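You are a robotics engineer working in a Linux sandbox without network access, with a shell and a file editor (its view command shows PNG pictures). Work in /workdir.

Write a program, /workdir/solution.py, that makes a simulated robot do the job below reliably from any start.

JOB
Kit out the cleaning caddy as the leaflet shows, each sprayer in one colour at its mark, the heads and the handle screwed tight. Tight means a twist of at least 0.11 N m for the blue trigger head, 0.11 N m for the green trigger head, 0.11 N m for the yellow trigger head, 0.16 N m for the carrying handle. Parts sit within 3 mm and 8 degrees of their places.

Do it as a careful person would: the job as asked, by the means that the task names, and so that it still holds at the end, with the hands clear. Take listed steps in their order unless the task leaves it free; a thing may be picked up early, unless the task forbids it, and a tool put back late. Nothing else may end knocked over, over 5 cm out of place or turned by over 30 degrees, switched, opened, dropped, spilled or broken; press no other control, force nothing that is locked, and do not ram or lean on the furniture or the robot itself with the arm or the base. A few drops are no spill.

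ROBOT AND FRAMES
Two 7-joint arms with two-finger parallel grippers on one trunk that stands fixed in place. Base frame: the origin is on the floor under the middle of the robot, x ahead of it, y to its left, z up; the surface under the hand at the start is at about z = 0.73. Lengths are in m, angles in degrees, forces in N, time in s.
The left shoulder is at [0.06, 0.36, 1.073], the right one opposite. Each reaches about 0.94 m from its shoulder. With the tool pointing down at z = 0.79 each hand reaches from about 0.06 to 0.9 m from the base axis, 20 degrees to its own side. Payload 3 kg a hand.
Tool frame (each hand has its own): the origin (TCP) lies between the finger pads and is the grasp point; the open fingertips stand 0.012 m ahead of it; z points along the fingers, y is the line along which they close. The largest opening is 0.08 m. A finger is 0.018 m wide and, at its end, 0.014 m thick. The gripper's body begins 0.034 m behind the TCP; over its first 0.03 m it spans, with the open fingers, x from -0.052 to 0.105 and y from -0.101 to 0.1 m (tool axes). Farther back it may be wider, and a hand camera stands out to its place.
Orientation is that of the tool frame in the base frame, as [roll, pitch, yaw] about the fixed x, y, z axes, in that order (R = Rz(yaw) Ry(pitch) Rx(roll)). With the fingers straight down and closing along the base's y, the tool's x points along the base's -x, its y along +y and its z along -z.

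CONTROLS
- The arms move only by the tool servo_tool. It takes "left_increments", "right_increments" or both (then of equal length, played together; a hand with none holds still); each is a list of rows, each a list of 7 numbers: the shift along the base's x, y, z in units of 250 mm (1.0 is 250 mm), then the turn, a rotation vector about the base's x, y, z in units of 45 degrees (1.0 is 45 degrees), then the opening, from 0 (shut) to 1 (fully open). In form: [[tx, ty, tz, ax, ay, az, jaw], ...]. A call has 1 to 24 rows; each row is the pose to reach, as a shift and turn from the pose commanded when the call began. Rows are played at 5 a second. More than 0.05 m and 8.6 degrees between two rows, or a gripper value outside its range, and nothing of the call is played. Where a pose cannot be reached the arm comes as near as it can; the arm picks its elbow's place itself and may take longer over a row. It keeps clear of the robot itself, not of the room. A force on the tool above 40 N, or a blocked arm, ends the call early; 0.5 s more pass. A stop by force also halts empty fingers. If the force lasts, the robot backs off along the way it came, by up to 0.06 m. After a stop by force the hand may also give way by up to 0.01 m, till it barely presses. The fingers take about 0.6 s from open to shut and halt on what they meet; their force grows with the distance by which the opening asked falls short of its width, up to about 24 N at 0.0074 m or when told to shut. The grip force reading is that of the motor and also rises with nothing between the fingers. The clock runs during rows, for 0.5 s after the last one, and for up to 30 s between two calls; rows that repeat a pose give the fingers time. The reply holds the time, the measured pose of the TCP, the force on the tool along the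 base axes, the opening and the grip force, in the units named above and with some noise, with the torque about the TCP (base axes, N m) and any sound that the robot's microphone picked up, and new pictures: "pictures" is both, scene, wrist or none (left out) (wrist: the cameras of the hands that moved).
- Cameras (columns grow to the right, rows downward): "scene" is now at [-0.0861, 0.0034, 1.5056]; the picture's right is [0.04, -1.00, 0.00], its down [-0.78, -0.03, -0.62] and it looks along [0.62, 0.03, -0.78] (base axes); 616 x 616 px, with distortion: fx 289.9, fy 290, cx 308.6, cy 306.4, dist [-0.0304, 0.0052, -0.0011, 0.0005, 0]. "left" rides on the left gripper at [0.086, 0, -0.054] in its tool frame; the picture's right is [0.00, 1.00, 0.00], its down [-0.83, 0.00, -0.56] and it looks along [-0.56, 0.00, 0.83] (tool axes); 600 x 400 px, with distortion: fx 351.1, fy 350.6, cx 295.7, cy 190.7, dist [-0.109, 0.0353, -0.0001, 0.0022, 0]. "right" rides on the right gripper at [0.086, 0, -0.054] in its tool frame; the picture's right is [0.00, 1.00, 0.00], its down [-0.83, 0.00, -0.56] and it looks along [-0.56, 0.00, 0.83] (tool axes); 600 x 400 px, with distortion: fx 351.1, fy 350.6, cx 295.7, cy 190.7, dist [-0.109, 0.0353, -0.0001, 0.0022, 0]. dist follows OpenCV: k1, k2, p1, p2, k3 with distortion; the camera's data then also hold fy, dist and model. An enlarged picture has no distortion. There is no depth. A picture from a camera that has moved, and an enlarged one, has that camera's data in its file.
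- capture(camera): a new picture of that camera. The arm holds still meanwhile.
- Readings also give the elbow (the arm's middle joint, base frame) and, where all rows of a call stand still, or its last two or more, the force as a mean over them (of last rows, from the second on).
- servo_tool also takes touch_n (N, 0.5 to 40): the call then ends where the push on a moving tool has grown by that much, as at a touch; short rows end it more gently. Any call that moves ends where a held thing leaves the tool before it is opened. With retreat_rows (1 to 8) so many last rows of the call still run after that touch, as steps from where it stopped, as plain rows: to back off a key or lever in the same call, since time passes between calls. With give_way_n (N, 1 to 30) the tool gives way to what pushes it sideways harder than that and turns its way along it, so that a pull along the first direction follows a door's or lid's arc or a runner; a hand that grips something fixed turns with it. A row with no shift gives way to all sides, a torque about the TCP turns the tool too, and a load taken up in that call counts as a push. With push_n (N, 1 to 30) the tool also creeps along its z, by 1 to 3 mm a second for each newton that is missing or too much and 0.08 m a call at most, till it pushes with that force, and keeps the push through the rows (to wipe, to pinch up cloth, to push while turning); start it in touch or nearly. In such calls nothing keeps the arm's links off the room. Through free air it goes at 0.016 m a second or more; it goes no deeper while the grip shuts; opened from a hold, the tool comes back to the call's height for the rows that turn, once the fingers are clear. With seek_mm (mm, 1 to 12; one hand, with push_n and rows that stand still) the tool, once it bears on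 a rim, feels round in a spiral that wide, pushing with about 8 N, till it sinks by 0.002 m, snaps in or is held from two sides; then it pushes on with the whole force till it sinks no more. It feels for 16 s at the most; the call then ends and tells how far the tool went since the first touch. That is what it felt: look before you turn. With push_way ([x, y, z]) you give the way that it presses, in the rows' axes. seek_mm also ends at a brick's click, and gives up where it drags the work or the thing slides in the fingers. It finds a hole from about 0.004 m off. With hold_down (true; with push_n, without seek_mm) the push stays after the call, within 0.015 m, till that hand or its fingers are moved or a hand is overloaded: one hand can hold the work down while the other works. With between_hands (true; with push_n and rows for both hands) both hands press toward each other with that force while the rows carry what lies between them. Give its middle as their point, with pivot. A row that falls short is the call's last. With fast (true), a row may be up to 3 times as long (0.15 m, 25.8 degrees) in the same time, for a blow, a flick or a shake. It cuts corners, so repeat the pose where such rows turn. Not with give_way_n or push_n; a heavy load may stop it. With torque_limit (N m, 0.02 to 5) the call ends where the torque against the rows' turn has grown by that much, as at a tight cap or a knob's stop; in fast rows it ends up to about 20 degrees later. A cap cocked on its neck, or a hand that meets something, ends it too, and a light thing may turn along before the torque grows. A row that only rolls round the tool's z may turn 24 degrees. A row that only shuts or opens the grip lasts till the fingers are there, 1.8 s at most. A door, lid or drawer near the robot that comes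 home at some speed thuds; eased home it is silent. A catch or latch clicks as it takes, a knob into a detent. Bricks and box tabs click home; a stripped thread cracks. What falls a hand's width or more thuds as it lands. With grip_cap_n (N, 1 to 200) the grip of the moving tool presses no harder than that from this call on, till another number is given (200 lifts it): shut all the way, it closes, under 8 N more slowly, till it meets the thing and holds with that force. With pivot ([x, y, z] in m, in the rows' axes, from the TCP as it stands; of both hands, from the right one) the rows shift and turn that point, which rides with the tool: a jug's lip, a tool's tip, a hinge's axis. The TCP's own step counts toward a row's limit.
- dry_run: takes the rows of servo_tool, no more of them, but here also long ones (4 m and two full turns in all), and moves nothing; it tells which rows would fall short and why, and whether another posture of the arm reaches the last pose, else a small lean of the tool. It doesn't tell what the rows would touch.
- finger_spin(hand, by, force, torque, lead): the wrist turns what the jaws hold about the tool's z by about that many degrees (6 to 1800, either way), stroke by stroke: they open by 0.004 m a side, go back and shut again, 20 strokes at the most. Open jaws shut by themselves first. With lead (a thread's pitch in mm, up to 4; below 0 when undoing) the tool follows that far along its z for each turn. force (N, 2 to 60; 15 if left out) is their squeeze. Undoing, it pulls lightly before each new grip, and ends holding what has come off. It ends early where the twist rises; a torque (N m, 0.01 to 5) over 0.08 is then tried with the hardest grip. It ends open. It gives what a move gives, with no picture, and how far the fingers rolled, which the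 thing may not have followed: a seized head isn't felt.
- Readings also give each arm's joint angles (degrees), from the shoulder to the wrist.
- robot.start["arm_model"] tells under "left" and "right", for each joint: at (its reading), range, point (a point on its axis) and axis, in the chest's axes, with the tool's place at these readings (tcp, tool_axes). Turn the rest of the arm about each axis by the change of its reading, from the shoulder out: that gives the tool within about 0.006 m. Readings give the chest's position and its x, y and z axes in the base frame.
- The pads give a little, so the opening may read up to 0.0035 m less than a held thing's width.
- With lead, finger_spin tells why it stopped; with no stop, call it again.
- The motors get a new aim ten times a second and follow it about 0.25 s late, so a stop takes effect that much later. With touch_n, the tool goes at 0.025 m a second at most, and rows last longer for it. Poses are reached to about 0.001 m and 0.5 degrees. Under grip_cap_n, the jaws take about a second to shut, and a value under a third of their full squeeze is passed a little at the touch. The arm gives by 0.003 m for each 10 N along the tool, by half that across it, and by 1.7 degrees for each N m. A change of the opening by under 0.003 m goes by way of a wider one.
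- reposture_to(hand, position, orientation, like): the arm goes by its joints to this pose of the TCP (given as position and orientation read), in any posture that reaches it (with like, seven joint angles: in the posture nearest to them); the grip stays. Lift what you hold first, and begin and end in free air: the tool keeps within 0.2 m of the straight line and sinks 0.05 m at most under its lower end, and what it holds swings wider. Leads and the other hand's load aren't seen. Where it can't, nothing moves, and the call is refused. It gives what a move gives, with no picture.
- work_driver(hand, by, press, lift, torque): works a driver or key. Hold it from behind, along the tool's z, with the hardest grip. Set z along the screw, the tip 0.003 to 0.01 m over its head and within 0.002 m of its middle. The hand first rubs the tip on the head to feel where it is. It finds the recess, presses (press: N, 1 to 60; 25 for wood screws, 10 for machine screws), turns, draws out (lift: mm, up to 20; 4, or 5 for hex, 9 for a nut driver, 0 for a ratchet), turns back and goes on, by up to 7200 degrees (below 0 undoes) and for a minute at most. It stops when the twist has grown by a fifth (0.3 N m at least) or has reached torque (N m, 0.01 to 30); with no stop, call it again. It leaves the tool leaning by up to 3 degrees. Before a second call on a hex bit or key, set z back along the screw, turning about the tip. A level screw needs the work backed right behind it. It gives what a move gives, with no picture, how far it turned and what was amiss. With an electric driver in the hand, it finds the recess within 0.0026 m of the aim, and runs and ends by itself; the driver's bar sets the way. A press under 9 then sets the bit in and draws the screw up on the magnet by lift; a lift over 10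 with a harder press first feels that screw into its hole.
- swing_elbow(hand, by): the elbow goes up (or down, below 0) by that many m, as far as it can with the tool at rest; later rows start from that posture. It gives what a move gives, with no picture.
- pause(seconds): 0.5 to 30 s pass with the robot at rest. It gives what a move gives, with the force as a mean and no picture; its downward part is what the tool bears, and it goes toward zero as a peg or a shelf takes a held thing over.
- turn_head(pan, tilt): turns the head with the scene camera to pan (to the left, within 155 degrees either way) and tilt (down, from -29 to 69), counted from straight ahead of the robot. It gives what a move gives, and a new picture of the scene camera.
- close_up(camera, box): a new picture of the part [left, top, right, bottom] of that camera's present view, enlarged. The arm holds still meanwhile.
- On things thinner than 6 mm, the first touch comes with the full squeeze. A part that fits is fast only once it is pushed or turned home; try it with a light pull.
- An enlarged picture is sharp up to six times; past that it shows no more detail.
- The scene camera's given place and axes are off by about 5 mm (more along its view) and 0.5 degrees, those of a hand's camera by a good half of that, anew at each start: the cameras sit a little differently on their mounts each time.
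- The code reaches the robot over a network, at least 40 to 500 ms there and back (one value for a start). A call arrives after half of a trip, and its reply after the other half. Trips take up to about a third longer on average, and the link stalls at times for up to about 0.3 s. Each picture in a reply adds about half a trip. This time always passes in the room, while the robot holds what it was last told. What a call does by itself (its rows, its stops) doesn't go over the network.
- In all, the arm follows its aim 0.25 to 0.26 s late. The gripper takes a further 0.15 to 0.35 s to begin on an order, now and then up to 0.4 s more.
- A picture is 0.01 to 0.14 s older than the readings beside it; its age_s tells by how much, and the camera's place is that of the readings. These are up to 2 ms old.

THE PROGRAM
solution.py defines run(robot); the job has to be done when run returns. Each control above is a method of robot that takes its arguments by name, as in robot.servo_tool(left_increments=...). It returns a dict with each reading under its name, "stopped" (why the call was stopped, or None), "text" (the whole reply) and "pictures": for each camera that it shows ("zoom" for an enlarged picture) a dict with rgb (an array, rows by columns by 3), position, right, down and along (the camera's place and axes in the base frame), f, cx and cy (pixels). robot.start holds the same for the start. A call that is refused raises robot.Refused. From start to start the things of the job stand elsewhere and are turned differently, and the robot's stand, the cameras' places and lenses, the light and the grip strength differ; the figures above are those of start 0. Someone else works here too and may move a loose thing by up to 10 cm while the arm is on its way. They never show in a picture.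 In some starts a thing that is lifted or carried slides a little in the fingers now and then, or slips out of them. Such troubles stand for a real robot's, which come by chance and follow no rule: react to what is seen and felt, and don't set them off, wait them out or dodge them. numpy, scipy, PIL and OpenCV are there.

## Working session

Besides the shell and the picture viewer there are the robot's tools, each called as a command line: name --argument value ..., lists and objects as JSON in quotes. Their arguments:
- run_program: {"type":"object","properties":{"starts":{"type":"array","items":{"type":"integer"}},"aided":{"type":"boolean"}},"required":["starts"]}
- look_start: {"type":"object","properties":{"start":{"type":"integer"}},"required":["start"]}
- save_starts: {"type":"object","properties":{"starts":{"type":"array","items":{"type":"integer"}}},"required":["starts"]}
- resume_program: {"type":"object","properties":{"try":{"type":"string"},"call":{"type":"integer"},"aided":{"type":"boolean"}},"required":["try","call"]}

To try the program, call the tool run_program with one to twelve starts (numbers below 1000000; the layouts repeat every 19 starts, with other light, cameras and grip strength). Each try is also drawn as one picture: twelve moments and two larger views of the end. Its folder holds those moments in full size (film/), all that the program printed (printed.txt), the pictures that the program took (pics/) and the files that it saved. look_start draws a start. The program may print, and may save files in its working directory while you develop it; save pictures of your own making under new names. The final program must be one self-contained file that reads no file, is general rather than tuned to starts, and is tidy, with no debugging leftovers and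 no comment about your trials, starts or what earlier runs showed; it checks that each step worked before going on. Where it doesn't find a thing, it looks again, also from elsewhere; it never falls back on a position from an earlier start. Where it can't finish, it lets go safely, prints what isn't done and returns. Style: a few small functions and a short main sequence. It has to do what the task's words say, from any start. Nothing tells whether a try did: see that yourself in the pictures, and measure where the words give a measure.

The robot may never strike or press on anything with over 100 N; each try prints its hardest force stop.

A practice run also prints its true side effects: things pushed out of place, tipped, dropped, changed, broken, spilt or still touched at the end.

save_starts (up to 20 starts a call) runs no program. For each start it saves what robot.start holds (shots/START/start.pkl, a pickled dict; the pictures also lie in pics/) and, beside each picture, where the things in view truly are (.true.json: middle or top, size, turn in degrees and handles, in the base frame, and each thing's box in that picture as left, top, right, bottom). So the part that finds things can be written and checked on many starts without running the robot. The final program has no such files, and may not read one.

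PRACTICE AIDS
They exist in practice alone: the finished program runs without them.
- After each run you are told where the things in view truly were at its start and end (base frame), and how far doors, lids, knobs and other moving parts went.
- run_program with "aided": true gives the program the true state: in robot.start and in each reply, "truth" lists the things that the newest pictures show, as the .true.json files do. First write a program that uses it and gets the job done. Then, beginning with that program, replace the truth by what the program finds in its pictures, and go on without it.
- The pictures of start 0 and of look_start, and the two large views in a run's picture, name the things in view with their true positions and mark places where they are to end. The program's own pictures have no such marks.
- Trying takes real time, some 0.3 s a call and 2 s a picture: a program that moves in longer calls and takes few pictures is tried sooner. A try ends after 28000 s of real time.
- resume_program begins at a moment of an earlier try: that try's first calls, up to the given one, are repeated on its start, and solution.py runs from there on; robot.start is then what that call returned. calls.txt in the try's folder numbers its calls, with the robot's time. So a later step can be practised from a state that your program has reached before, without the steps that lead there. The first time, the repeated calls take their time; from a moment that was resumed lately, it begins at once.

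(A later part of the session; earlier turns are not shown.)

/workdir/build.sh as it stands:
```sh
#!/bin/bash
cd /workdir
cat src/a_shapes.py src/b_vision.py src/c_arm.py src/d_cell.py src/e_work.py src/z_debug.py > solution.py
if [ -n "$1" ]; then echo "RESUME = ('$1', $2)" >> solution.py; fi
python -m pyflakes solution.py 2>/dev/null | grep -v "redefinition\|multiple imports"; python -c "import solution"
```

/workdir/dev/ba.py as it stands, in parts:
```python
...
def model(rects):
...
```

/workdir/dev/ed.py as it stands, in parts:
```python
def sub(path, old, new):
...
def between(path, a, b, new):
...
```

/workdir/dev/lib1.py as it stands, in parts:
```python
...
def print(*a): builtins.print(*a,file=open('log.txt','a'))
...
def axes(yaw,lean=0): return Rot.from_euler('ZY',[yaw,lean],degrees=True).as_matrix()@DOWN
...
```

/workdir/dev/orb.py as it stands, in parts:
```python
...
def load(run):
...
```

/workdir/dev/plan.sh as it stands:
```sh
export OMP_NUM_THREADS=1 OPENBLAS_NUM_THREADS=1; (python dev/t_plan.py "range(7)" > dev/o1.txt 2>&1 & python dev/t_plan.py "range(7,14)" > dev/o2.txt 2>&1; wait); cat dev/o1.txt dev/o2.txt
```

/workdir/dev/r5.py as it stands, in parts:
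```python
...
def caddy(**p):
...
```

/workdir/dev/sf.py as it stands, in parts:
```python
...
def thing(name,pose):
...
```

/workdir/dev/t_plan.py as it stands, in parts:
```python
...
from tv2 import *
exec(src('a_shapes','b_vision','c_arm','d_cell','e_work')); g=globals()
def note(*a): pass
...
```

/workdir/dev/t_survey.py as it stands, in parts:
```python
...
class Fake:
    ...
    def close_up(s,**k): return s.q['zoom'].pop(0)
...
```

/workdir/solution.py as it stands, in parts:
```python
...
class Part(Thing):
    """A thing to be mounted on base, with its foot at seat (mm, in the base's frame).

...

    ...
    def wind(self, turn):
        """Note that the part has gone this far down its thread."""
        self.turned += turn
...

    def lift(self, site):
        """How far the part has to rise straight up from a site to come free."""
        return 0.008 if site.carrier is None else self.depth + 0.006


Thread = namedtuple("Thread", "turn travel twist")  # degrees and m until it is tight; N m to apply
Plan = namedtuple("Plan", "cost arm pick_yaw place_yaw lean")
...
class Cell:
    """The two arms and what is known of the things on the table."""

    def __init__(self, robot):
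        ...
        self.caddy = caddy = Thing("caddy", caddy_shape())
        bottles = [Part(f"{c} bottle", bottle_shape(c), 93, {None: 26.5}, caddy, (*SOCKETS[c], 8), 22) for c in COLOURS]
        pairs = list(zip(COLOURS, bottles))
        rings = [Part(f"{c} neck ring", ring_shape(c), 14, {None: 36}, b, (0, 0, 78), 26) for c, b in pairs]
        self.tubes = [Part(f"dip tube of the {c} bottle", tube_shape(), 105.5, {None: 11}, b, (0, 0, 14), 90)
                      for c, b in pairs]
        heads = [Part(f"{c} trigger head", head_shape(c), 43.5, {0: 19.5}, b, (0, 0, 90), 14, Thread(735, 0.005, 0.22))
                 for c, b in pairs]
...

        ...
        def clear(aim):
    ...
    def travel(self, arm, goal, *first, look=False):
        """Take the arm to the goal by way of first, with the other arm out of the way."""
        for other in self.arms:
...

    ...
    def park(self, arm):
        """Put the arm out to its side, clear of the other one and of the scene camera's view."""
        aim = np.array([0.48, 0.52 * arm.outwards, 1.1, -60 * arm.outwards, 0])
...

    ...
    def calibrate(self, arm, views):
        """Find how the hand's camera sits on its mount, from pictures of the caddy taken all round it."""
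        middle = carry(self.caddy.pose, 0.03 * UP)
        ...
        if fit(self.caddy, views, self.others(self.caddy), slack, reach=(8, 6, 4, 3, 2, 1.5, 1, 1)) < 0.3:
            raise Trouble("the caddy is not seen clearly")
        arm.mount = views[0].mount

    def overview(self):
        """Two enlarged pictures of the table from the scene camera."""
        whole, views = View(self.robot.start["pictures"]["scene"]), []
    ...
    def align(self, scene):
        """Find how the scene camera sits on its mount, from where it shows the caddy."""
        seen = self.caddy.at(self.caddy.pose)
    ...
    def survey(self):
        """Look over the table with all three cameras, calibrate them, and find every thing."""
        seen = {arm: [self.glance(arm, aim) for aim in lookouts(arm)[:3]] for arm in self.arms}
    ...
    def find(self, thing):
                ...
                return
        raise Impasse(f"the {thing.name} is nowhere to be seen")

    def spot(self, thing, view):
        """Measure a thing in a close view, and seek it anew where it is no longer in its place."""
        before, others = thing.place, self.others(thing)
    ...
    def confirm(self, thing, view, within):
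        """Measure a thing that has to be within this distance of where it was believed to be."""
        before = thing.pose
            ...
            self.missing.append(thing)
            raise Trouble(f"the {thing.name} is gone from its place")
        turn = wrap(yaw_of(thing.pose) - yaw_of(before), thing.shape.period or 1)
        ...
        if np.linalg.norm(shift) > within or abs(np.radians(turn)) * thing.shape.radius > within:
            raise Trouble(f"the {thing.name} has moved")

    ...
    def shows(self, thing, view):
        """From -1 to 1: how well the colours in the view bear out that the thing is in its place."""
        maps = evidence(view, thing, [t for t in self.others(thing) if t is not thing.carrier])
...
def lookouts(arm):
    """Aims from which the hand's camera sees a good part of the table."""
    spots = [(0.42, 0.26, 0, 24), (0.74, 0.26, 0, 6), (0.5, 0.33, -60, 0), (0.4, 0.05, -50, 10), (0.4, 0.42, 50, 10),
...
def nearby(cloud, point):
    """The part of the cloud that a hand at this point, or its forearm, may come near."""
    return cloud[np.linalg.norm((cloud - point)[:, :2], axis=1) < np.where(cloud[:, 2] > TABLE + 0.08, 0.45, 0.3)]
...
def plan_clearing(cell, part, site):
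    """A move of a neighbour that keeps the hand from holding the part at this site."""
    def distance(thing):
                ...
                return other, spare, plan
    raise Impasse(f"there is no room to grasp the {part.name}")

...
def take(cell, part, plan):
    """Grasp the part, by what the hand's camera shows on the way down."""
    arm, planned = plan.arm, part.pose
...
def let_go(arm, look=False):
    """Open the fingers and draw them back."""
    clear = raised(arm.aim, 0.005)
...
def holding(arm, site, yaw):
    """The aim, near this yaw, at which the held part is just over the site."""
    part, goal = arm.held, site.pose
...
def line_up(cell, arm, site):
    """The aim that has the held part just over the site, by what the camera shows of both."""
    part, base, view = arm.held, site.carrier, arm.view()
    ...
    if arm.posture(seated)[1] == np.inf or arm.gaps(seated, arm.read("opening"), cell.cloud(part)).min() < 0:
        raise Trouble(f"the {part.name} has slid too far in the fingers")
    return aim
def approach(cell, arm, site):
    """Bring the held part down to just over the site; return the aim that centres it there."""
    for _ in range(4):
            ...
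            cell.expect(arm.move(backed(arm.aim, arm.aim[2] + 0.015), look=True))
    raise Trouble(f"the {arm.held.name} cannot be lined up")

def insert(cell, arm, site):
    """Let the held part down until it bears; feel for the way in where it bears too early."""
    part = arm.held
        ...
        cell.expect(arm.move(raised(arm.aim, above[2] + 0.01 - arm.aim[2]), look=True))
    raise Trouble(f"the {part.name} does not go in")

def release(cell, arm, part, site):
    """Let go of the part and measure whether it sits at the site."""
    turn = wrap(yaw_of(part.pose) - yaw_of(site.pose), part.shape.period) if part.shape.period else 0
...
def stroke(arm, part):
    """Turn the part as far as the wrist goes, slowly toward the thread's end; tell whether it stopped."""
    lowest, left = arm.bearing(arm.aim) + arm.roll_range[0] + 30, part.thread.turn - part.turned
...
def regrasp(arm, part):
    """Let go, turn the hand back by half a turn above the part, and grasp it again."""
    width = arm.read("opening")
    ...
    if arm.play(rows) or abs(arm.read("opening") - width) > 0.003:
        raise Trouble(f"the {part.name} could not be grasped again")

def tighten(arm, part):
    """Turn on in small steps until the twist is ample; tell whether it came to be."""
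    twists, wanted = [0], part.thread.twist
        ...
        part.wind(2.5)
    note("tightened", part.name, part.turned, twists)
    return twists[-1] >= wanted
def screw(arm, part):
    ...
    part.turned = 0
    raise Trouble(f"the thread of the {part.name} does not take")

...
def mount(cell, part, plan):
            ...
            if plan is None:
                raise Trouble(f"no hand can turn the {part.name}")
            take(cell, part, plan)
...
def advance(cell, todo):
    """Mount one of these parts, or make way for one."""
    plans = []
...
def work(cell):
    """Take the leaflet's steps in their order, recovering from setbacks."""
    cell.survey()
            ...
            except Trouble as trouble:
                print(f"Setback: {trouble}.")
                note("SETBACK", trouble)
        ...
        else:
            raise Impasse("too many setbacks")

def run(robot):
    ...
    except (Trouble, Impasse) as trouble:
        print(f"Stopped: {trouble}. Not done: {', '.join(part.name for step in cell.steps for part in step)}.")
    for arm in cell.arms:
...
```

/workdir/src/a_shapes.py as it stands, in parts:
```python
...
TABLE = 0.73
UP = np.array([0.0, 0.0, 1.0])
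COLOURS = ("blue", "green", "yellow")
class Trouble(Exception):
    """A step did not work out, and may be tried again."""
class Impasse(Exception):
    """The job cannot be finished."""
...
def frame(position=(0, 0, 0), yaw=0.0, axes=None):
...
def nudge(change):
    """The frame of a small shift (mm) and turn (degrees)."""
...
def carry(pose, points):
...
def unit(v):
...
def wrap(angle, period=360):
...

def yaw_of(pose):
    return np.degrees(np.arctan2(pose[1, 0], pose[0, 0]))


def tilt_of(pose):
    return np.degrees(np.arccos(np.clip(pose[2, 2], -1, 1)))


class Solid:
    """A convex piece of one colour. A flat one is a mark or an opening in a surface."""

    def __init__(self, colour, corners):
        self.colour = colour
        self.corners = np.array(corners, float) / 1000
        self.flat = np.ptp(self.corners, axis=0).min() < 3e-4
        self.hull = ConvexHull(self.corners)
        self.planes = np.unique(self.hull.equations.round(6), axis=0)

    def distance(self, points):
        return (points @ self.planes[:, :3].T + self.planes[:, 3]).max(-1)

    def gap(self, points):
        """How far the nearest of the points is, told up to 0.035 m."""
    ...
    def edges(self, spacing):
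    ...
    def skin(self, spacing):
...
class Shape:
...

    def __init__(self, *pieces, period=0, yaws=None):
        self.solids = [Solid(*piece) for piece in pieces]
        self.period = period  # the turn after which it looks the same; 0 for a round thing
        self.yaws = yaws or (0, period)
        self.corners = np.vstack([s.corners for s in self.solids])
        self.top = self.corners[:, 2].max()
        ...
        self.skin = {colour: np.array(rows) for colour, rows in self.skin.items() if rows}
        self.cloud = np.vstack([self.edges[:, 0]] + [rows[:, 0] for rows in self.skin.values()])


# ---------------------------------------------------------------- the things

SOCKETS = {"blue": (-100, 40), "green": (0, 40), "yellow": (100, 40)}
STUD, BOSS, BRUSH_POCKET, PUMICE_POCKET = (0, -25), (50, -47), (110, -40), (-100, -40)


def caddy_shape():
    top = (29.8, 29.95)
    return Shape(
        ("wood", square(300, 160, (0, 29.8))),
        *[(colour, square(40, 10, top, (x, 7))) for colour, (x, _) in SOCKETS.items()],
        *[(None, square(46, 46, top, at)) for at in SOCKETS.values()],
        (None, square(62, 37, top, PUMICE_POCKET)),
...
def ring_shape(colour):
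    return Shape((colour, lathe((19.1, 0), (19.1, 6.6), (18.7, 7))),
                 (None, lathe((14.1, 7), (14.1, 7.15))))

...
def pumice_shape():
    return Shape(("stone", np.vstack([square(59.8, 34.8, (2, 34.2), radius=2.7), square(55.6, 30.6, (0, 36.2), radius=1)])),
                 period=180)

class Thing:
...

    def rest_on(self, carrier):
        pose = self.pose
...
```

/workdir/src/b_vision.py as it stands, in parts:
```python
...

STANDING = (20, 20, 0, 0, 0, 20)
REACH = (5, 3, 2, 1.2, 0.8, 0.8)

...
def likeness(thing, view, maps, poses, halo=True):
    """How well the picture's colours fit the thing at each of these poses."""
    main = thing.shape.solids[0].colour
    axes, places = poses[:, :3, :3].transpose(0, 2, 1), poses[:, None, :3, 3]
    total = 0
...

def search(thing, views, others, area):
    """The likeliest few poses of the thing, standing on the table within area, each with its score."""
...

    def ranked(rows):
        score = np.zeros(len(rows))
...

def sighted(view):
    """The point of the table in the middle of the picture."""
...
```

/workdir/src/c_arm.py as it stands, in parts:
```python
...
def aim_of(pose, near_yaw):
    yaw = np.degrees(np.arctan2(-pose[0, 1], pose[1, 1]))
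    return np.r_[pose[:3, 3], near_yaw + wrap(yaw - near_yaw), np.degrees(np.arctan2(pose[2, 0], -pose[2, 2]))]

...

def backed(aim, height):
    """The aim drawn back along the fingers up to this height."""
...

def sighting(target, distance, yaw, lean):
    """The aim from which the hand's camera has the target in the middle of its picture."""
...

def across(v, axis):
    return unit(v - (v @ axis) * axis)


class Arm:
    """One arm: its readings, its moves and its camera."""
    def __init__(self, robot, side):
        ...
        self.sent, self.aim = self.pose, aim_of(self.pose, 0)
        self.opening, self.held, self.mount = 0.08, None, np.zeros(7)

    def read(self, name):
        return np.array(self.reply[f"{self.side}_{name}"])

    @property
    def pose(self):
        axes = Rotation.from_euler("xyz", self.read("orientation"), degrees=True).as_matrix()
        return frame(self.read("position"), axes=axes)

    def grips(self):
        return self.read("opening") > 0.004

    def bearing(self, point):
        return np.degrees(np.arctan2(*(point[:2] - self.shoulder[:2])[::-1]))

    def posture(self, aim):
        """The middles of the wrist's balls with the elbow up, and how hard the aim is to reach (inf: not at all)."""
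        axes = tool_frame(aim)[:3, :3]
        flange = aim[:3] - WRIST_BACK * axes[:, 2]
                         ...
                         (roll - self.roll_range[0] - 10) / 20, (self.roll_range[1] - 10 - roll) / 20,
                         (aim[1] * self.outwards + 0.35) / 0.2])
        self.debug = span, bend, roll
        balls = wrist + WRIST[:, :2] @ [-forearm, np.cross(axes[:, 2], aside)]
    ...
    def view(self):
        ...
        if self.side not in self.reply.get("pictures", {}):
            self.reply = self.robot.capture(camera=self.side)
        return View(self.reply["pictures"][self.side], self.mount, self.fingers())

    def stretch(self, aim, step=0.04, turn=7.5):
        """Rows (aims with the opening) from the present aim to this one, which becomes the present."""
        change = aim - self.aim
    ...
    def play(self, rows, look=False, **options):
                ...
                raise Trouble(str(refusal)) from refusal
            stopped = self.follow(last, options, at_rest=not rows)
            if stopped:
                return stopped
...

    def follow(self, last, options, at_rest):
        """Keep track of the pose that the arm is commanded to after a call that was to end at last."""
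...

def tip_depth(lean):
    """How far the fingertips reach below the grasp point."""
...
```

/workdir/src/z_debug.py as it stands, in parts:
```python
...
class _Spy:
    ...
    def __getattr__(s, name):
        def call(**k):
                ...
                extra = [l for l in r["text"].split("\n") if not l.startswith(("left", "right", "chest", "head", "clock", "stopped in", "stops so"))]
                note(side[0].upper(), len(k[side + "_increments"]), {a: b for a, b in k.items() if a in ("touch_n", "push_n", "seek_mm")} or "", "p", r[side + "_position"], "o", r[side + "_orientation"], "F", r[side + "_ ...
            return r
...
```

View /workdir/dev/a.png

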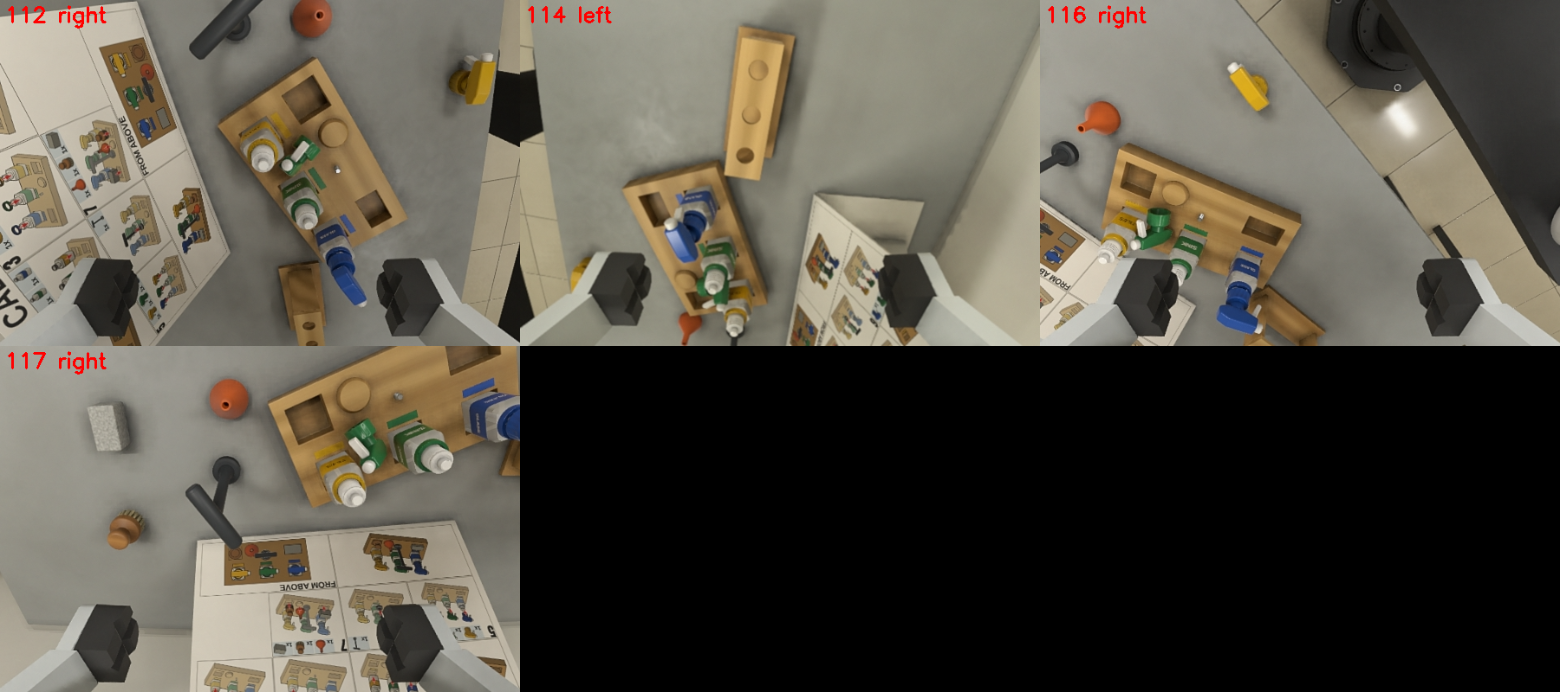

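```bash
cd /workdir; cat > dev/t_lag.py <<'E'
import pickle,glob,sys
import numpy as np
np.set_printoptions(precision=2,suppress=True,linewidth=200)
rows=[]
for run in sorted(glob.glob('runs/019_*')):
    s=pickle.load(open(run+'/call0000.pkl','rb'))
    cmd={a:np.array(s[a+'_position']) for a in ('left','right')}; seg={a:[] for a in cmd}; known={a:True for a in cmd}
    for f in sorted(glob.glob(run+'/call0*.pkl'))[1:]:
        r=pickle.load(open(f,'rb')); k=r['args'][1]
        for a in cmd:
            if a+'_increments' in k:
                t=np.array(k[a+'_increments']); cmd[a]=cmd[a]+t[-1,:3]*0.25; p=np.array(r[a+'_position'])
                if r['stopped'] or 'push_n' in k or 'out of reach' in r['text']:
                    if len(seg[a])>3: rows.append(seg[a])
                    seg[a]=[]; cmd[a]=p
                else:
                    still=len(t)>1 and np.allclose(t[-1],t[-2])
                    seg[a].append((run[-7:],int(f[-8:-4]),len(t),'touch_n' in k,still,t[-1,:3]*250,(p-cmd[a])*1000,r[a+'_force'][2]))
for sg in rows[:14]:
    print()
    for e in sg[:12]: print(*e)
E
python dev/t_lag.py | head -110
```

```text
start14 1 8 False False [ -89.4 -212.9  119.5] [-1.  -0.9  0.3] -1.0
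start14 6 10 False True [-86.67 260.23  18.9 ] [-0.53  0.27  0.5 ] -1.0
start14 7 7 False True [201.19  -0.12 -27.46] [-0.12  0.5  -0.64] 0.1
start14 8 10 False True [-185.65 -228.46  -17.02] [-0.17 -0.14 -0.72] -0.7
start14 9 3 False False [ 71.38 -31.64  25.78] [0.55 0.8  0.3 ] 0.2
start14 12 12 False True [  91.27  366.96 -136.82] [-0.82  0.54 -0.67] 0.1
start14 13 13 False True [-45.21  74.44  -1.58] [-0.21 -0.1   0.  ] -1.3
start14 14 13 False True [-44.9   74.93   1.67] [-0.11  0.17  0.43] 0.6
start14 15 16 False False [  -1.21 -516.52  136.55] [-0.7  -0.21  1.18] 0.1
start14 20 24 False False [-151.39  798.5  -237.3 ] [ 0.78  0.28 -0.32] 0.4
start14 21 1 False False [0. 0. 0.] [ 0.78  0.28 -0.42] 0.0
start14 22 11 True True [  0.64   0.26 -40.  ] [-0.55  0.12  0.48] 0.1

start14 2 6 False True [-102.92  101.6    88.68] [-0.78  0.6   0.92] 0.4
start14 3 7 False True [201.31  -0.15 -27.59] [0.3  0.35 1.11] 0.5
start14 4 10 False True [-185.73  228.26  -17.44] [-0.17  0.29 -0.85] 0.4
start14 5 3 False False [71.43 31.67 25.92] [-0.5   0.22 -0.67] -0.3
start14 16 15 False True [ 105.24 -523.13 -136.5 ] [ 1.36  0.95 -0.27] -0.2
start14 17 13 False True [-59.6  -64.29  -1.68] [ 0.36  0.74 -0.1 ] 0.2
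start14 18 13 False True [-58.8  -64.6    1.72] [0.36 0.64 0.58] -0.9
start14 19 17 False False [ 12.79 651.72 136.53] [-0.34  0.43  0.36] -0.6
start14 29 10 False True [ -88.4  -113.75 -235.47] [-0.23  0.37  0.22] -0.5
start14 30 12 True True [ -4.57   6.18 -40.  ] [-0.06 -0.61 -0.28] -0.4
start14 31 2 False False [0. 0. 0.] [-0.06 -0.61 -0.18] -0.5
start14 32 24 False True [ 186.78 -491.35   65.69] [-0.84  0.34  0.13] -0.2

start14 35 7 False True [ 2.37 -8.59 45.  ] [-0.17  0.19 -0.2 ] -0.4
start14 36 16 False True [155.52 466.48 -14.4 ] [-0.59  0.31 -0.1 ] 0.2
start14 37 11 True True [ -0.6   -0.67 -40.  ] [-0.19  0.68  0.3 ] 0.1
start14 38 2 False False [0. 0. 0.] [-0.19  0.58  0.3 ] -0.3
start14 39 24 False False [-156.47 -556.79  105.65] [0.38 0.57 0.95] 1.8
start14 40 2 False True [  0.05   0.2  -39.35] [ 0.93 -0.23  1.2 ] -0.1
start14 41 7 True True [  0.24   0.94 -30.02] [-0.51 -0.07  0.32] -0.8

start14 44 7 False True [-0.09 -0.34 45.  ] [-0.61  0.54  0.2 ] -0.4
start14 45 11 False True [-193.31  136.12  -92.3 ] [0.29 0.42 0.7 ] 0.1
start14 46 11 True True [  0.62  -0.48 -40.  ] [-0.33  0.5   0.2 ] -0.3
start14 47 2 False False [0. 0. 0.] [-0.33  0.4   0.3 ] 0.1
start14 48 13 False True [190.04  66.49 148.3 ] [-0.77  0.91  1.  ] -0.1
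start14 49 7 True True [  0.3   -1.89 -30.31] [-0.67  0.4   0.31] 1.2

start14 51 7 False True [ 0.02 -1.67 45.  ] [ 0.18 -0.43 -0.1 ] 0.2
start14 52 11 False True [-228.23   70.37  -92.1 ] [-0.39  0.    0.  ] 0.1
start14 53 11 True True [  0.52  -1.19 -40.  ] [-0.4 -0.1 -0.5] -0.1
start14 54 2 False False [0. 0. 0.] [-0.4 -0.1 -0.4] 0.2
start14 55 16 False True [ 229.31 -266.44  147.6 ] [-1.01  0.24  0.  ] -0.1
start14 56 7 True True [  0.08   0.78 -30.37] [-0.39 -0.34 -0.93] 0.9
start14 57 9 True False [  0.17  -0.25 -32.71] [ 0.04 -1.39  1.19] 2.5
start14 58 7 False True [ 0.54 -1.91 45.  ] [-0.3  -0.58  0.39] 0.2
start14 59 16 False True [ 93.28 183.93 -89.51] [-0.08  0.29 -0.8 ] 0.3
start14 60 11 True True [ -0.76   0.24 -40.  ] [-0.02  0.05 -0.5 ] 0.5
start14 61 2 False False [0. 0. 0.] [-0.02  0.05 -0.5 ] 0.1
start14 62 12 False True [-93.42 -81.81 147.5 ] [-0.59 -0.44 -0.5 ] -0.3

start14 65 7 False True [-1.52 -0.89 45.  ] [-0.58 -0.51 -1.  ] -0.8
start14 66 8 False True [  2.25 262.19  16.8 ] [ 0.37  0.   -1.5 ] 0.3
start14 67 11 True True [ -0.4   -0.27 -39.92] [-0.63 -0.33 -0.28] 0.2
start14 68 2 False False [0. 0. 0.] [-0.53 -0.23 -0.18] -0.3
start14 69 12 False True [  -1.02 -162.45  131.59] [-1.81 -0.67 -1.57] 0.1
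start14 70 6 True True [  0.5   -0.36 -29.49] [-0.71 -0.11 -0.78] 0.0

start14 72 6 False True [-0.02 -0.02 45.  ] [-0.58 -0.68 -0.2 ] -0.1
start14 73 7 False True [  4.93 212.53 -11.  ] [-0.61 -0.21 -0.4 ] -0.6
start14 74 11 True True [  0.17   0.31 -40.11] [-0.28 -0.12 -0.69] -0.1
start14 75 2 False False [0. 0. 0.] [-0.38 -0.12 -0.69] -0.6
start14 76 18 False True [  -4.01 -310.88  131.12] [-1.37 -0.84 -0.  ] 0.5
start14 77 7 True True [  1.18  -0.25 -30.22] [-0.05 -0.09 -0.18] 0.5

start14 79 6 False True [-0. -0. 45.] [ 0.5  0.3 -0.4] 0.2
start14 80 11 False True [  7.6  361.93 -10.4 ] [-0.59  1.37 -0.4 ] 0.4
start14 81 11 True True [ -0.31  -0.51 -40.05] [-0.09  0.18 -0.15] -0.3
start14 82 2 False False [0. 0. 0.] [-0.09  0.08 -0.05] 0.5
start14 83 22 False True [  -7.47 -461.13  131.8 ] [-0.21 -0.89 -0.05] 0.2
start14 84 6 True True [  0.8    0.28 -29.95] [-0.21 -0.28 -0.4 ] 1.0

start14 27 6 False True [ 0.02  0.02 45.  ] [ 0.58 -0.52  0.7 ] 0.2
start14 28 15 False False [ -89.82 -547.59  223.8 ] [ 0.21 -0.92  0.  ] -0.4
start14 88 14 False True [ -30.4   130.14 -286.5 ] [ 1.6  -0.17 -0.2 ] 0.0
start14 89 11 True True [  0.46   0.44 -40.  ] [0.44 0.09 0.  ] -0.4
start14 90 2 False False [0. 0. 0.] [ 1.04  0.19 -0.1 ] -0.2
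start14 91 21 False True [119.8  416.81 152.9 ] [ 0.74 -0.82  0.7 ] 0.0
start14 92 7 True True [ -0.18   1.6  -31.56] [ 0.92 -0.21 -0.04] -1.5

start14 96 2 False True [0. 0. 0.] [ 0.5 -0.6 -0.1] -0.9
start14 97 2 False True [0. 0. 0.] [ 0.1  0.  -0.1] -1.5
start14 98 2 False True [0. 0. 0.] [ 0.2 -0.5 -0.2] -1.0
start14 99 2 False True [0. 0. 0.] [ 0.1 -0.3 -0.2] -0.7
start14 100 2 False True [0. 0. 0.] [ 0.  -0.4 -0.2] 0.4
start14 101 2 False True [0. 0. 0.] [-0.2 -0.2 -0.2] 0.0
start14 102 2 False True [0. 0. 0.] [ 0.5 -0.1 -0.3] 0.2
start14 103 2 False True [0. 0. 0.] [ 0.4 -0.2 -0.3] -0.2
start14 104 2 False True [0. 0. 0.] [ 0.6 -0.5 -0.5] 0.0
start14 105 17 False False [ 1.33 -2.73 -1.05] [-0.53 -0.87 -0.95] 1.1

start14 114 2 False True [0. 0. 0.] [0.5 0.1 0.1] -0.3
start14 115 2 False True [0. 0. 0.] [0.5 0.2 0.1] 0.7
start14 116 2 False True [0. 0. 0.] [0.4 0.3 0.1] 0.7
start14 117 6 False True [ 0.  0. 45.] [ 0.3  0.  -0.1] 0.3
start14 118 14 False True [-144.76 -318.3  -101.8 ] [ 0.06 -0.6   0.4 ] 0.4
start14 119 11 True True [  0.5   1.2 -40. ] [0.26 0.2  0.5 ] 0.6
start14 120 2 False False [0. 0. 0.] [0.26 0.3  0.7 ] 0.6
start14 121 22 False True [144.94 116.22 153.7 ] [-0.38 -0.12  0.4 ] -0.7
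start14 122 7 True True [  0.68   1.56 -30.89] [ 0.74  0.52 -0.11] 0.9

start14 136 2 False True [0. 0. 0.] [-0.2 -0.3  0.1] 0.1
start14 137 2 False True [0. 0. 0.] [-0.1 -0.3  0.1] 1.1
start14 138 2 False True [0. 0. 0.] [0.  0.2 0.1] -0.9
start14 139 2 False True [0. 0. 0.] [0.1 0.2 0.1] 0.3
start14 140 6 False True [ 0.  0. 45.] [-0.1  0.1 -0.9] 0.1Exception ignored on flushing sys.stdout:
BrokenPipeError: [Errno 32] Broken pipe
```

```bash
cd /workdir; rm -rf src_old2; cp -r src src_old2; cat dev/ed.py; cat > /tmp/e1.py <<'E'
import sys; sys.path.insert(0,'/workdir/dev')
from ed import *
A,B,C,D='a_shapes','b_vision','c_arm','d_cell'
sub(A,'''def tilt_of(pose):
    return np.degrees(np.arccos(np.clip(pose[2, 2], -1, 1)))
''','''def tilt_of(pose):
    return np.degrees(np.arccos(np.clip(pose[2, 2], -1, 1)))


def heading(v):
    return np.degrees(np.arctan2(v[1], v[0]))


def across(v, axis):
    return unit(v - (v @ axis) * axis)


def swung(pose, pivot, way, to, short=0.0):
    """The pose turned about the pivot so that the direction way comes to another, but for short degrees."""
    angle = np.arccos(np.clip(way @ to, -1, 1)) - np.radians(short)
    return frame(pivot, axes=cv2.Rodrigues(unit(np.cross(way, to)) * angle)[0]) @ frame(-pivot) @ pose
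''')
sub(A,'''def yaw_of(pose):
    return np.degrees(np.arctan2(pose[1, 0], pose[0, 0]))


def tilt_of''','''def tilt_of''')
sub(A,'''def across(v, axis):''','''def yaw_of(pose):
    return heading(pose[:, 0])


def across(v, axis):''')
sub(A,'''        self.cloud = np.vstack([self.edges[:, 0]] + [rows[:, 0] for rows in self.skin.values()])
''','''        self.cloud = np.vstack([self.edges[:, 0]] + [rows[:, 0] for rows in self.skin.values()])
        self.colour = self.solids[0].colour
        self.middle = self.skin[self.colour][:, 0].mean(0) if self.colour else self.corners.mean(0)

    def spun_like(self, pose, model):
        """Of the poses that look like this one, the nearest to the model."""
        turn = yaw_of(np.linalg.inv(model) @ pose)
        return pose @ frame(yaw=(wrap(turn, self.period) if self.period else 0) - turn)

    def apart(self, pose, model):
        """How far the corners at one pose are from those at another, on average."""
        return np.linalg.norm(carry(self.spun_like(pose, model) - model, self.corners), axis=1).mean()
''')
sub(A,'''def caddy_shape():
    top = (29.8, 29.95)
    return Shape(
        ("wood", square(300, 160, (0, 29.8))),
        *[(colour, square(40, 10, top, (x, 7))) for colour, (x, _) in SOCKETS.items()],
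''','''MARKS = [(colour, square(40, 10, (29.8, 29.95), (x, 7))) for colour, (x, _) in SOCKETS.items()]


def caddy_shape():
    top = (29.8, 29.95)
    return Shape(
        ("wood", square(300, 160, (0, 29.8))),
        *MARKS,
''')
sub(A,'''(110, -40), (-100, -40)


MARKS''','''(110, -40), (-100, -40)
MARKS''')
sub(A,'''    def rest_on(self, carrier):''','''    @property
    def middle(self):
        return carry(self.pose, self.shape.middle)

    @property
    def fallen(self):
        return tilt_of(self.pose) > 15

    @property
    def standing(self):
        """Whether it stands upright on the table."""
        return not self.carrier and tilt_of(self.pose) < 6 and abs(self.pose[2, 3] - TABLE) < 0.004

    def rest_on(self, carrier):''')

# ---- vision
sub(B,'''STANDING = (20, 20, 0, 0, 0, 20)
''','''STANDING, TUMBLED = (20, 20, 0, 0, 0, 20), (10, 10, 10, 15, 15, 15)
''')
sub(B,'''    main = thing.shape.solids[0].colour
    axes''','''    main = thing.shape.colour
    axes''')
between(B,'def search(thing','    def ranked(rows):','''def prominence(thing, views, maps, spots):
    """How much a patch of the thing's main colour stands out at each of these spots."""
    total = 0
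    for view, image in zip(views, maps):
        present = np.maximum(image[thing.shape.colour], 0)
        width = int(0.6 * thing.shape.radius * view.focal[0] / np.linalg.norm(view.eye - sighted(view))) * 2 + 1
        near = cv2.blur(present, (width, width)) - cv2.blur(present, (3 * width,) * 2)
        total = total + np.minimum(sample(near, view.pixels(spots)), 0.25)
    return total


def search(thing, views, others, area):
    """The likeliest few poses of the thing, standing on the table within area, each with its score."""
    shape, maps = thing.shape, [evidence(view, thing, others) for view in views]
    step = np.clip(shape.radius / 6, 0.004, 0.02)
    turn = np.degrees(step / shape.radius) if shape.period else 0
    heights = TABLE + np.percentile(shape.skin[shape.colour][:, 0, 2], (10, 50, 90))
    spots = box(np.arange(*area[0], step), np.arange(*area[1], step), heights).reshape(-1, 3, 3)
    spots = spots[np.argsort(-prominence(thing, views, maps, spots).sum(1))[:400], 0, :2]

''')
sub(B,'''def sighted(view):''','''def search_tumbled(thing, views, others, spot):
    """The likeliest few poses, in any attitude, of a thing whose main colour shows near this spot."""
    shape, random = thing.shape, np.random.default_rng(0)
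    maps = [{colour: cv2.GaussianBlur(image, (0, 0), 2) for colour, image in evidence(view, thing, others).items()}
            for view in views]
    cube = spot + box(*[np.arange(-0.06, 0.061, 0.004)] * 3)
    cube = cube[cube[:, 2] > TABLE, None]
    votes = sum(sample(image[shape.colour], view.pixels(cube)) for view, image in zip(views, maps))
    if votes.max() < 1:
        return []
    inside = cube[votes > 0.7 * votes.max()]

    def scored(middles, axes):
        poses = np.tile(np.eye(4), (len(axes), 1, 1))
        poses[:, :3, :3], poses[:, :3, 3] = axes, middles - axes @ shape.middle
        sunk = np.maximum(TABLE - (axes[:, 2] @ shape.corners.T).min(1) - poses[:, 2, 3] - 0.002, 0)
        return poses, sum(likeness(thing, view, image, poses, halo=False) for view, image in zip(views, maps)) - 50 * sunk

    poses, score = scored((inside.mean(0) + random.choice(inside, 6000)) / 2, Rotation.random(6000, 0).as_matrix())
    poses = poses[np.argsort(-score)[:80]]
    for spread in (8, 6, 4, 3, 2, 1.4, 1):
        change = random.normal(0, spread, (80, 24, 6)) * (np.arange(24) > 0)[:, None]
        change, poses = change.reshape(-1, 6), np.repeat(poses, 24, axis=0)
        poses, score = scored(poses[:, :3, :3] @ shape.middle + poses[:, :3, 3] + change[:, :3] / 1500,
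                              Rotation.from_rotvec(1.5 * change[:, 3:], degrees=True).as_matrix() @ poses[:, :3, :3])
        best = score.reshape(80, 24).argmax(1) + 24 * np.arange(80)
        poses, score = poses[best], score[best]
    found = []
    for pose in poses[np.argsort(-score)]:
        if len(found) < 8 and all(shape.apart(pose, other) > 0.008 for other in found):
            found.append(pose)
    return found


def sighted(view):''')

# ---- arm
between(C,'def backed(aim, height):','def sighting(','''def backed(aim, by):
    """The aim drawn back along the fingers."""
    return aim - np.r_[by * tool_frame(aim)[:3, 2], 0, 0]


def way_up(aim, back, height):
    """Waypoints from an aim: back along the fingers, straight up to a height, and less leaning there."""
    out = backed(aim, back)
    top = raised(out, max(height - out[2], 0))
    return [aim, out, top, np.r_[top[:4], np.clip(top[4], -34, 34)]]


''')
sub(C,'''def across(v, axis):
    return unit(v - (v @ axis) * axis)


class Arm''','''class Arm''')
sub(C,'''    yaw = np.degrees(np.arctan2(-pose[0, 1], pose[1, 1]))
''','''    yaw = heading(pose[:, 1]) - 90
''')
sub(C,'''        self.opening, self.held, self.mount = 0.08, None, np.zeros(7)
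''','''        self.opening, self.held, self.mount = 0.08, None, np.zeros(7)
        self.free_moves, self.barred = 0, []
''')
sub(C,'''        return np.degrees(np.arctan2(*(point[:2] - self.shoulder[:2])[::-1]))
''','''        return heading(point[:2] - self.shoulder[:2])
''')
sub(C,'''                         (aim[1] * self.outwards + 0.35) / 0.2])
''','''                         (aim[1] * self.outwards + 0.35) / 0.2, (flange[0] - 0.06) / 0.06])
''')
sub(C,'''            stopped = self.follow(last, options, at_rest=not rows)
''','''            stopped = self.follow(last, options, not rows)
''')
between(C,'    def follow(self','def tip_depth(','''    def follow(self, last, options, finished):
        """Keep track of the pose that the arm is commanded to after a call that was to end at last."""
        stopped, pose, sent = self.reply["stopped"], self.pose, tool_frame(last)
        miss, twist = self.lag(sent)
        if stopped or "push_n" in options:
            self.free_moves = 0
        if stopped and "row's line" in stopped:
            way = unit(sent[:3, 3] - self.sent[:3, 3])
            sent[:3, 3] += way * (miss @ way)
        elif not stopped and "push_n" in options and "seek_mm" not in options:
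            sent[2, 3] = pose[2, 3] - 0.0003 * self.read("force")[2]
        elif stopped or "seek_mm" in options or np.linalg.norm(miss) > 0.008 or np.linalg.norm(twist) > 4:
            self.go_on_from(pose)
            return stopped or "the arm fell short"
        self.sent = sent
        if finished or stopped:
            self.aim = np.r_[sent[:3, 3], last[3:5]]
        return stopped

    def lag(self, sent):
        """The shift and the turn from this pose to the measured one."""
        pose = self.pose
        return (pose - sent)[:3, 3], Rotation.from_matrix(pose[:3, :3] @ sent[:3, :3].T).as_rotvec(degrees=True)

    def go_on_from(self, pose):
        roll = self.read("joint angles")[6] * self.outwards
        self.sent, self.aim, self.free_moves = pose, aim_of(pose, roll + self.bearing(pose[:3, 3])), 0

    def move(self, *aims, look=False, step=0.04, **options):
        """Go through the aims. The mean lag of such moves tells what a stop has left as the commanded pose."""
        rows = []
        for aim in aims:
            if np.abs(aim - self.aim).max() > 1e-5:
                rows += rows[-1:] + self.stretch(aim, step)
        stopped = self.play(rows or self.rest(), look, **options)
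        if not stopped:
            self.free_moves = min(self.free_moves + 1, 4)
            miss, twist = np.array(self.lag(self.sent)) / self.free_moves
            self.sent = frame(self.sent[:3, 3] + miss, axes=cv2.Rodrigues(np.radians(twist))[0] @ self.sent[:3, :3])
        return stopped


''')
E
python /tmp/e1.py
```

```text
def sub(path, old, new):
    path='/workdir/src/'+path+'.py'
    s=open(path).read(); assert s.count(old)==1, (path, old, s.count(old)); open(path,'w').write(s.replace(old,new))
def between(path, a, b, new):
    path='/workdir/src/'+path+'.py'
    s=open(path).read(); i=s.index(a); j=s.index(b,i+1) if b else len(s); open(path,'w').write(s[:i]+new+s[j:])
```

```bash
cd /workdir; cat > src/d_cell.py <<'E'


# ---------------------------------------------------------------- the work place

# Grasp point and width (m), and the part's axis along which the fingers close (None: across a round piece).
Hold = namedtuple("Hold", "point width way")
# Degrees and m until it is tight, and the twist (N m) to apply.
Thread = namedtuple("Thread", "turn travel twist")
# The holds to mount it with, further ones for a fallen part, the tilt from which it rights itself
# (None: it cannot stand), how far (m) it slides in or on, and its thread.
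Kind = namedtuple("Kind", "holds more_holds steady depth thread", defaults=[None])


def hold_at(height, width, way=None, x=0):
    return Hold(np.array([x, 0, height]) / 1000, width / 1000, way)


BOTTLE = Kind([hold_at(93, 26.5)], [hold_at(55, 44, 0), hold_at(55, 44, 1)], 14, 0.022)
RING = Kind([hold_at(14, 36)], [], 30, 0.026)
TUBE = Kind([hold_at(105.5, 11)], [hold_at(70, 6), hold_at(30, 6)], None, 0.09)
HEAD = Kind([hold_at(43.5, 19.5, 1)], [hold_at(44, 67, 0, x=-9), hold_at(10, 33), hold_at(44, 19.5, 1, x=-15)],
            12, 0.014, Thread(738, 0.005, 0.22))
HANDLE = Kind([hold_at(145, 17, 1)], [hold_at(112, 13), hold_at(70, 13)], 0, 0.012, Thread(1440, 0.005, 0.28))
BRUSH = Kind([hold_at(51, 30)], [hold_at(26, 45)], 20, 0.022)
PUMICE = Kind([hold_at(35.5, 34, 1), hold_at(35.5, 59, 0)], [hold_at(22, 34, 1, x) for x in (-18, 0, 18)], 14, 0.022)
FUNNEL = Kind([hold_at(51, 11)], [hold_at(8, 49)], 24, 0.008)
RACK = Kind([hold_at(103, 43, 1)], [], 0, 0)


class Part(Thing):
    """A thing to be mounted on base, with its foot at seat (mm, in the base's frame)."""

    def __init__(self, name, shape, kind, base=None, seat=(0, 0, 0)):
        super().__init__(name, shape)
        self.kind, self.thread = kind, kind.thread
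        self.seat = self.entry = self.at(frame(np.array(seat) / 1000), base)
        if self.thread:
            self.entry = self.at(self.seat.place @ frame(self.thread.travel * UP, self.thread.turn), base)
        self.spares, self.turned, self.hold = [], 0, None

    def sits(self, site):
        off = np.linalg.inv(site.pose) @ self.pose
        return np.linalg.norm(off[:3, 3]) < 0.0045 and tilt_of(off) < 6

    def alike(self, site):
        """The site, and the same after each turn that makes no difference."""
        return [self.at(site.place @ frame(yaw=yaw), site.carrier) for yaw in range(0, 360, self.shape.period or 15)]

    def squared(self, pose, hold, closing):
        """The pose that fingers closing along this line bring the part to."""
        way = across(closing, pose[:3, 2]) if hold.way is None else pose[:3, hold.way]
        return swung(pose, carry(pose, hold.point), way * np.sign(way @ closing), closing)

    def wind(self, turn):
        """Note that the part has gone this far down its thread."""
        self.turned += turn
        left = self.thread.travel * max(1 - self.turned / self.thread.turn, 0)
        self.place = self.seat.place @ frame(left * UP, yaw_of(self.place) - turn)

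    def lift(self, site):
        """How far the part has to rise straight up from a site to come free."""
        return 0.024 if site.carrier is None else self.kind.depth + 0.006


WHOLE_TABLE = ((0.16, 1.1), (-0.72, 0.72))


class Cell:
    """The two arms and what is known of the things on the table."""

    def __init__(self, robot):
        self.robot, self.arms = robot, [Arm(robot, "left"), Arm(robot, "right")]
        self.leaflet, self.rack = Thing("leaflet", leaflet_shape()), Part("rack", rack_shape(), RACK)
        self.caddy = caddy = Thing("caddy", caddy_shape())
        self.marks = Thing("marks", Shape(*MARKS), frame(), caddy)
        bottles = [Part(f"{c} bottle", bottle_shape(c), BOTTLE, caddy, (*SOCKETS[c], 8)) for c in COLOURS]
        pairs = list(zip(COLOURS, bottles))
        rings = [Part(f"{c} neck ring", ring_shape(c), RING, b, (0, 0, 78)) for c, b in pairs]
        self.tubes = [Part(f"dip tube of the {c} bottle", tube_shape(), TUBE, b, (0, 0, 14)) for c, b in pairs]
        heads = [Part(f"{c} trigger head", head_shape(c), HEAD, b, (0, 0, 90)) for c, b in pairs]
        handle = Part("handle", handle_shape(), HANDLE, caddy, (*STUD, 30))
        brush = Part("brush", brush_shape(), BRUSH, caddy, (*BRUSH_POCKET, 8))
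        pumice = Part("pumice", pumice_shape(), PUMICE, caddy, (*PUMICE_POCKET, 8))
        funnel = Part("funnel", funnel_shape(), FUNNEL, caddy, (*BOSS, 30))
        self.steps = [bottles, rings, list(self.tubes), heads, [handle], [brush, pumice, funnel]]
        self.loose = [self.leaflet, caddy, self.rack, handle, *heads, *bottles, funnel, brush, *rings, pumice]
        for tube, x in zip(self.tubes, (-0.05, 0, 0.05)):
            tube.spares = [tube.at(frame((x, 0, 0.016)), self.rack)]
        self.missing = []
        self.trunk = np.vstack([lathe(*[(0.11, z) for z in np.arange(0.74, 1.2, 0.02)], at=arm.shoulder)
                                for arm in self.arms])

    def others(self, *leave_out):
        return [t for t in self.loose + self.tubes if t.place is not None and t not in leave_out]

    def cloud(self, *leave_out):
        return np.vstack([self.trunk] + [carry(t.pose, t.shape.cloud) for t in self.others(*leave_out)])

    def floor(self, point):
        """The height of what lies under a point: the table, or the caddy's top."""
        x, y, _ = abs(carry(np.linalg.inv(self.caddy.pose), point))
        return TABLE + (0.03 if x < 0.15 and y < 0.08 else 0)

    # ------------------------------------------------------------ getting about

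    def route(self, arm, goal):
        """Waypoints to the goal: up and away, across at a clear height, and down again."""
        cloud, held = self.cloud(arm.held), arm.held
        hang = np.linalg.norm(carry(held.place, held.shape.corners), axis=1).max() if held else 0.015

        def room(aims):
            for start, end in zip(aims, aims[1:]):
                count = np.ceil(max(np.linalg.norm((end - start)[:3]) / 0.025, abs(end - start)[3:].max() / 12))
                for aim in np.linspace(start, end, int(count) + 1)[1:]:
                    yield arm.gaps(aim, arm.read("opening") if held else arm.opening, cloud).min()
                    yield part_gap(held, tool_frame(aim) @ held.place, cloud) - 0.01 if held else 1

        def best_back(aim):
            return max((0, 0.05, 0.1, 0.15) if abs(aim[4]) > 3 else [0],
                       key=lambda back: min([0.02, *room(way_up(aim, back, TABLE + 0.2 + hang)[:3])]) - back / 100)

        backs = best_back(arm.aim), best_back(goal)
        for height in np.arange(TABLE + 0.125 + hang, 1.2, 0.02):
            up, down = way_up(arm.aim, backs[0], height), way_up(goal, backs[1], height)[::-1]
            if all(gap > 0.02 for gap in room(up[2:] + down[:2])):
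                break
        return up + down

    def travel(self, arm, goal, *first, look=False):
        """Take the arm to the goal by way of first, with the other arm out of the way."""
        for other in self.arms:
            if other is not arm:
                self.park(other)
        here = arm.aim
        arm.aim = first[-1] if first else here
        waypoints, arm.aim = self.route(arm, goal), here
        if stopped := arm.move(*first, *waypoints, look=look):
            if arm.grips() or not arm.held:
                arm.barred.append(goal)
            raise Trouble(stopped)

    def park(self, arm):
        """Put the arm out to its side, clear of the other one and of the scene camera's view."""
        aim = np.array([0.48, 0.52 * arm.outwards, 1.1, -60 * arm.outwards, 0])
        if np.linalg.norm((arm.aim - aim)[:3]) > 0.02:
            arm.move(*self.route(arm, aim))

    def glance(self, arm, aim):
        arm.opening = arm.opening if arm.held else 0.08
        self.travel(arm, aim, look=True)
        return arm.view()

    def vantage(self, arm, spot, distance, turn, lean):
        """An aim, clear of all things, from which the hand's camera looks at the spot."""
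        cloud = self.cloud(arm.held)
        for further in np.arange(0, 0.2, 0.02):
            aim = sighting(spot, distance + further, arm.bearing(spot) - turn * arm.outwards, lean)
            if arm.gaps(aim, 0.08, cloud).min() > 0.03:
                break
        return aim

    def surround(self, spot):
        """Close views of a spot from three sides and from above, as far as an arm reaches them."""
        options = []
        for arm in sorted(self.arms, key=lambda arm: (bool(arm.held), -spot[1] * arm.outwards)):
            aims = [self.vantage(arm, spot, 0.25, *way) for way in ((-80, 0), (-20, 28), (40, 0), (160, 0))]
            options.append([(arm, aim) for aim in aims if arm.posture(aim)[1] < np.inf and not arm.avoids(aim)])
        return [self.glance(*option) for option in max(options, key=len)]

    # ------------------------------------------------------------ the first look

    def calibrate(self, arm, views):
        """Find how the hand's camera sits on its mount, from pictures of the caddy taken all round it."""
        middle = carry(self.caddy.pose, 0.03 * UP)
        for way in ((0.31, 85, 0), (0.29, 0, 20), (0.31, -85, 0)):
            views.append(self.glance(arm, self.vantage(arm, middle, *way)))
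        slack = (10, 10, 0, 0, 0, 2, 3, 3, 3, 0.4, 0.4, 0.4, 0.3)
        if fit(self.caddy, views, self.others(self.caddy), slack, reach=(8, 6, 4, 3, 2, 1.5, 1, 1)) < 0.3:
            raise Trouble("the caddy is not seen clearly")
        arm.mount = views[0].mount

    def overview(self):
        """Two enlarged pictures of the table from the scene camera."""
        whole, views = View(self.robot.start["pictures"]["scene"]), []
        for arm in self.arms:
            self.park(arm)
        hands = [finger for arm in self.arms for finger in arm.fingers()]
        for y in ((-0.12, 0.62), (-0.62, 0.12)):
            pixels = whole.pixels(np.vstack([box([0.22], y, [TABLE]), box([1.05], y, [TABLE + 0.28])]))
            limits = np.clip([pixels.min(0), pixels.max(0)], 0, whole.size - 1).astype(int)
            reply = self.robot.close_up(camera="scene", box=limits.ravel().tolist())
            views.append(View(reply["pictures"]["zoom"], fingers=hands))
        return views

    def align(self, scene):
        """Find how the scene camera sits on its mount, from where it shows the caddy."""
        seen = self.caddy.at(self.caddy.pose)
        snap(seen, scene, [], (30, 30, 0, 0, 0, 2))
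        shift = 1000 * (self.caddy.pose - seen.pose)[:3, 3] @ scene[0].given[:3, :3]
        for view in scene:
            view.mount = view.mount + np.r_[shift / 2, np.degrees([-shift[1], shift[0]]) / 2000, 0, 0]
        fit(self.caddy, scene, [], (0, 0, 0, 0, 0, 0, 4, 4, 6, 0.4, 0.4, 0.5, 0), reach=(10, 8, 6, 4, 3))

    def survey(self):
        """Look over the table with all three cameras, calibrate them, and find every thing."""
        seen = {arm: [self.glance(arm, aim) for aim in lookouts(arm)[:3]] for arm in self.arms}
        scene = self.overview()
        views = scene + [view for arm in self.arms for view in seen[arm]]
        if not self.recognise(self.caddy, views, reach=(10, 7, 5)):
            self.find(self.caddy)
        self.align(scene)
        if not self.recognise(self.leaflet, scene, reach=(10, 7, 5)):
            self.find(self.leaflet)
        for arm in self.arms[::-1]:
            self.calibrate(arm, seen[arm])
            views += seen[arm][3:]
        self.align(scene)
        fit(self.leaflet, views, [self.caddy], reach=(8, 6, 4, 3))
        self.missing += [thing for thing in self.loose[2:] if not self.recognise(thing, views)]
        if self.rack in self.missing:
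            self.find(self.rack)
        for tube in self.tubes:
            tube.carrier, tube.place = self.rack, tube.spares[0].place

    # ------------------------------------------------------------ finding things

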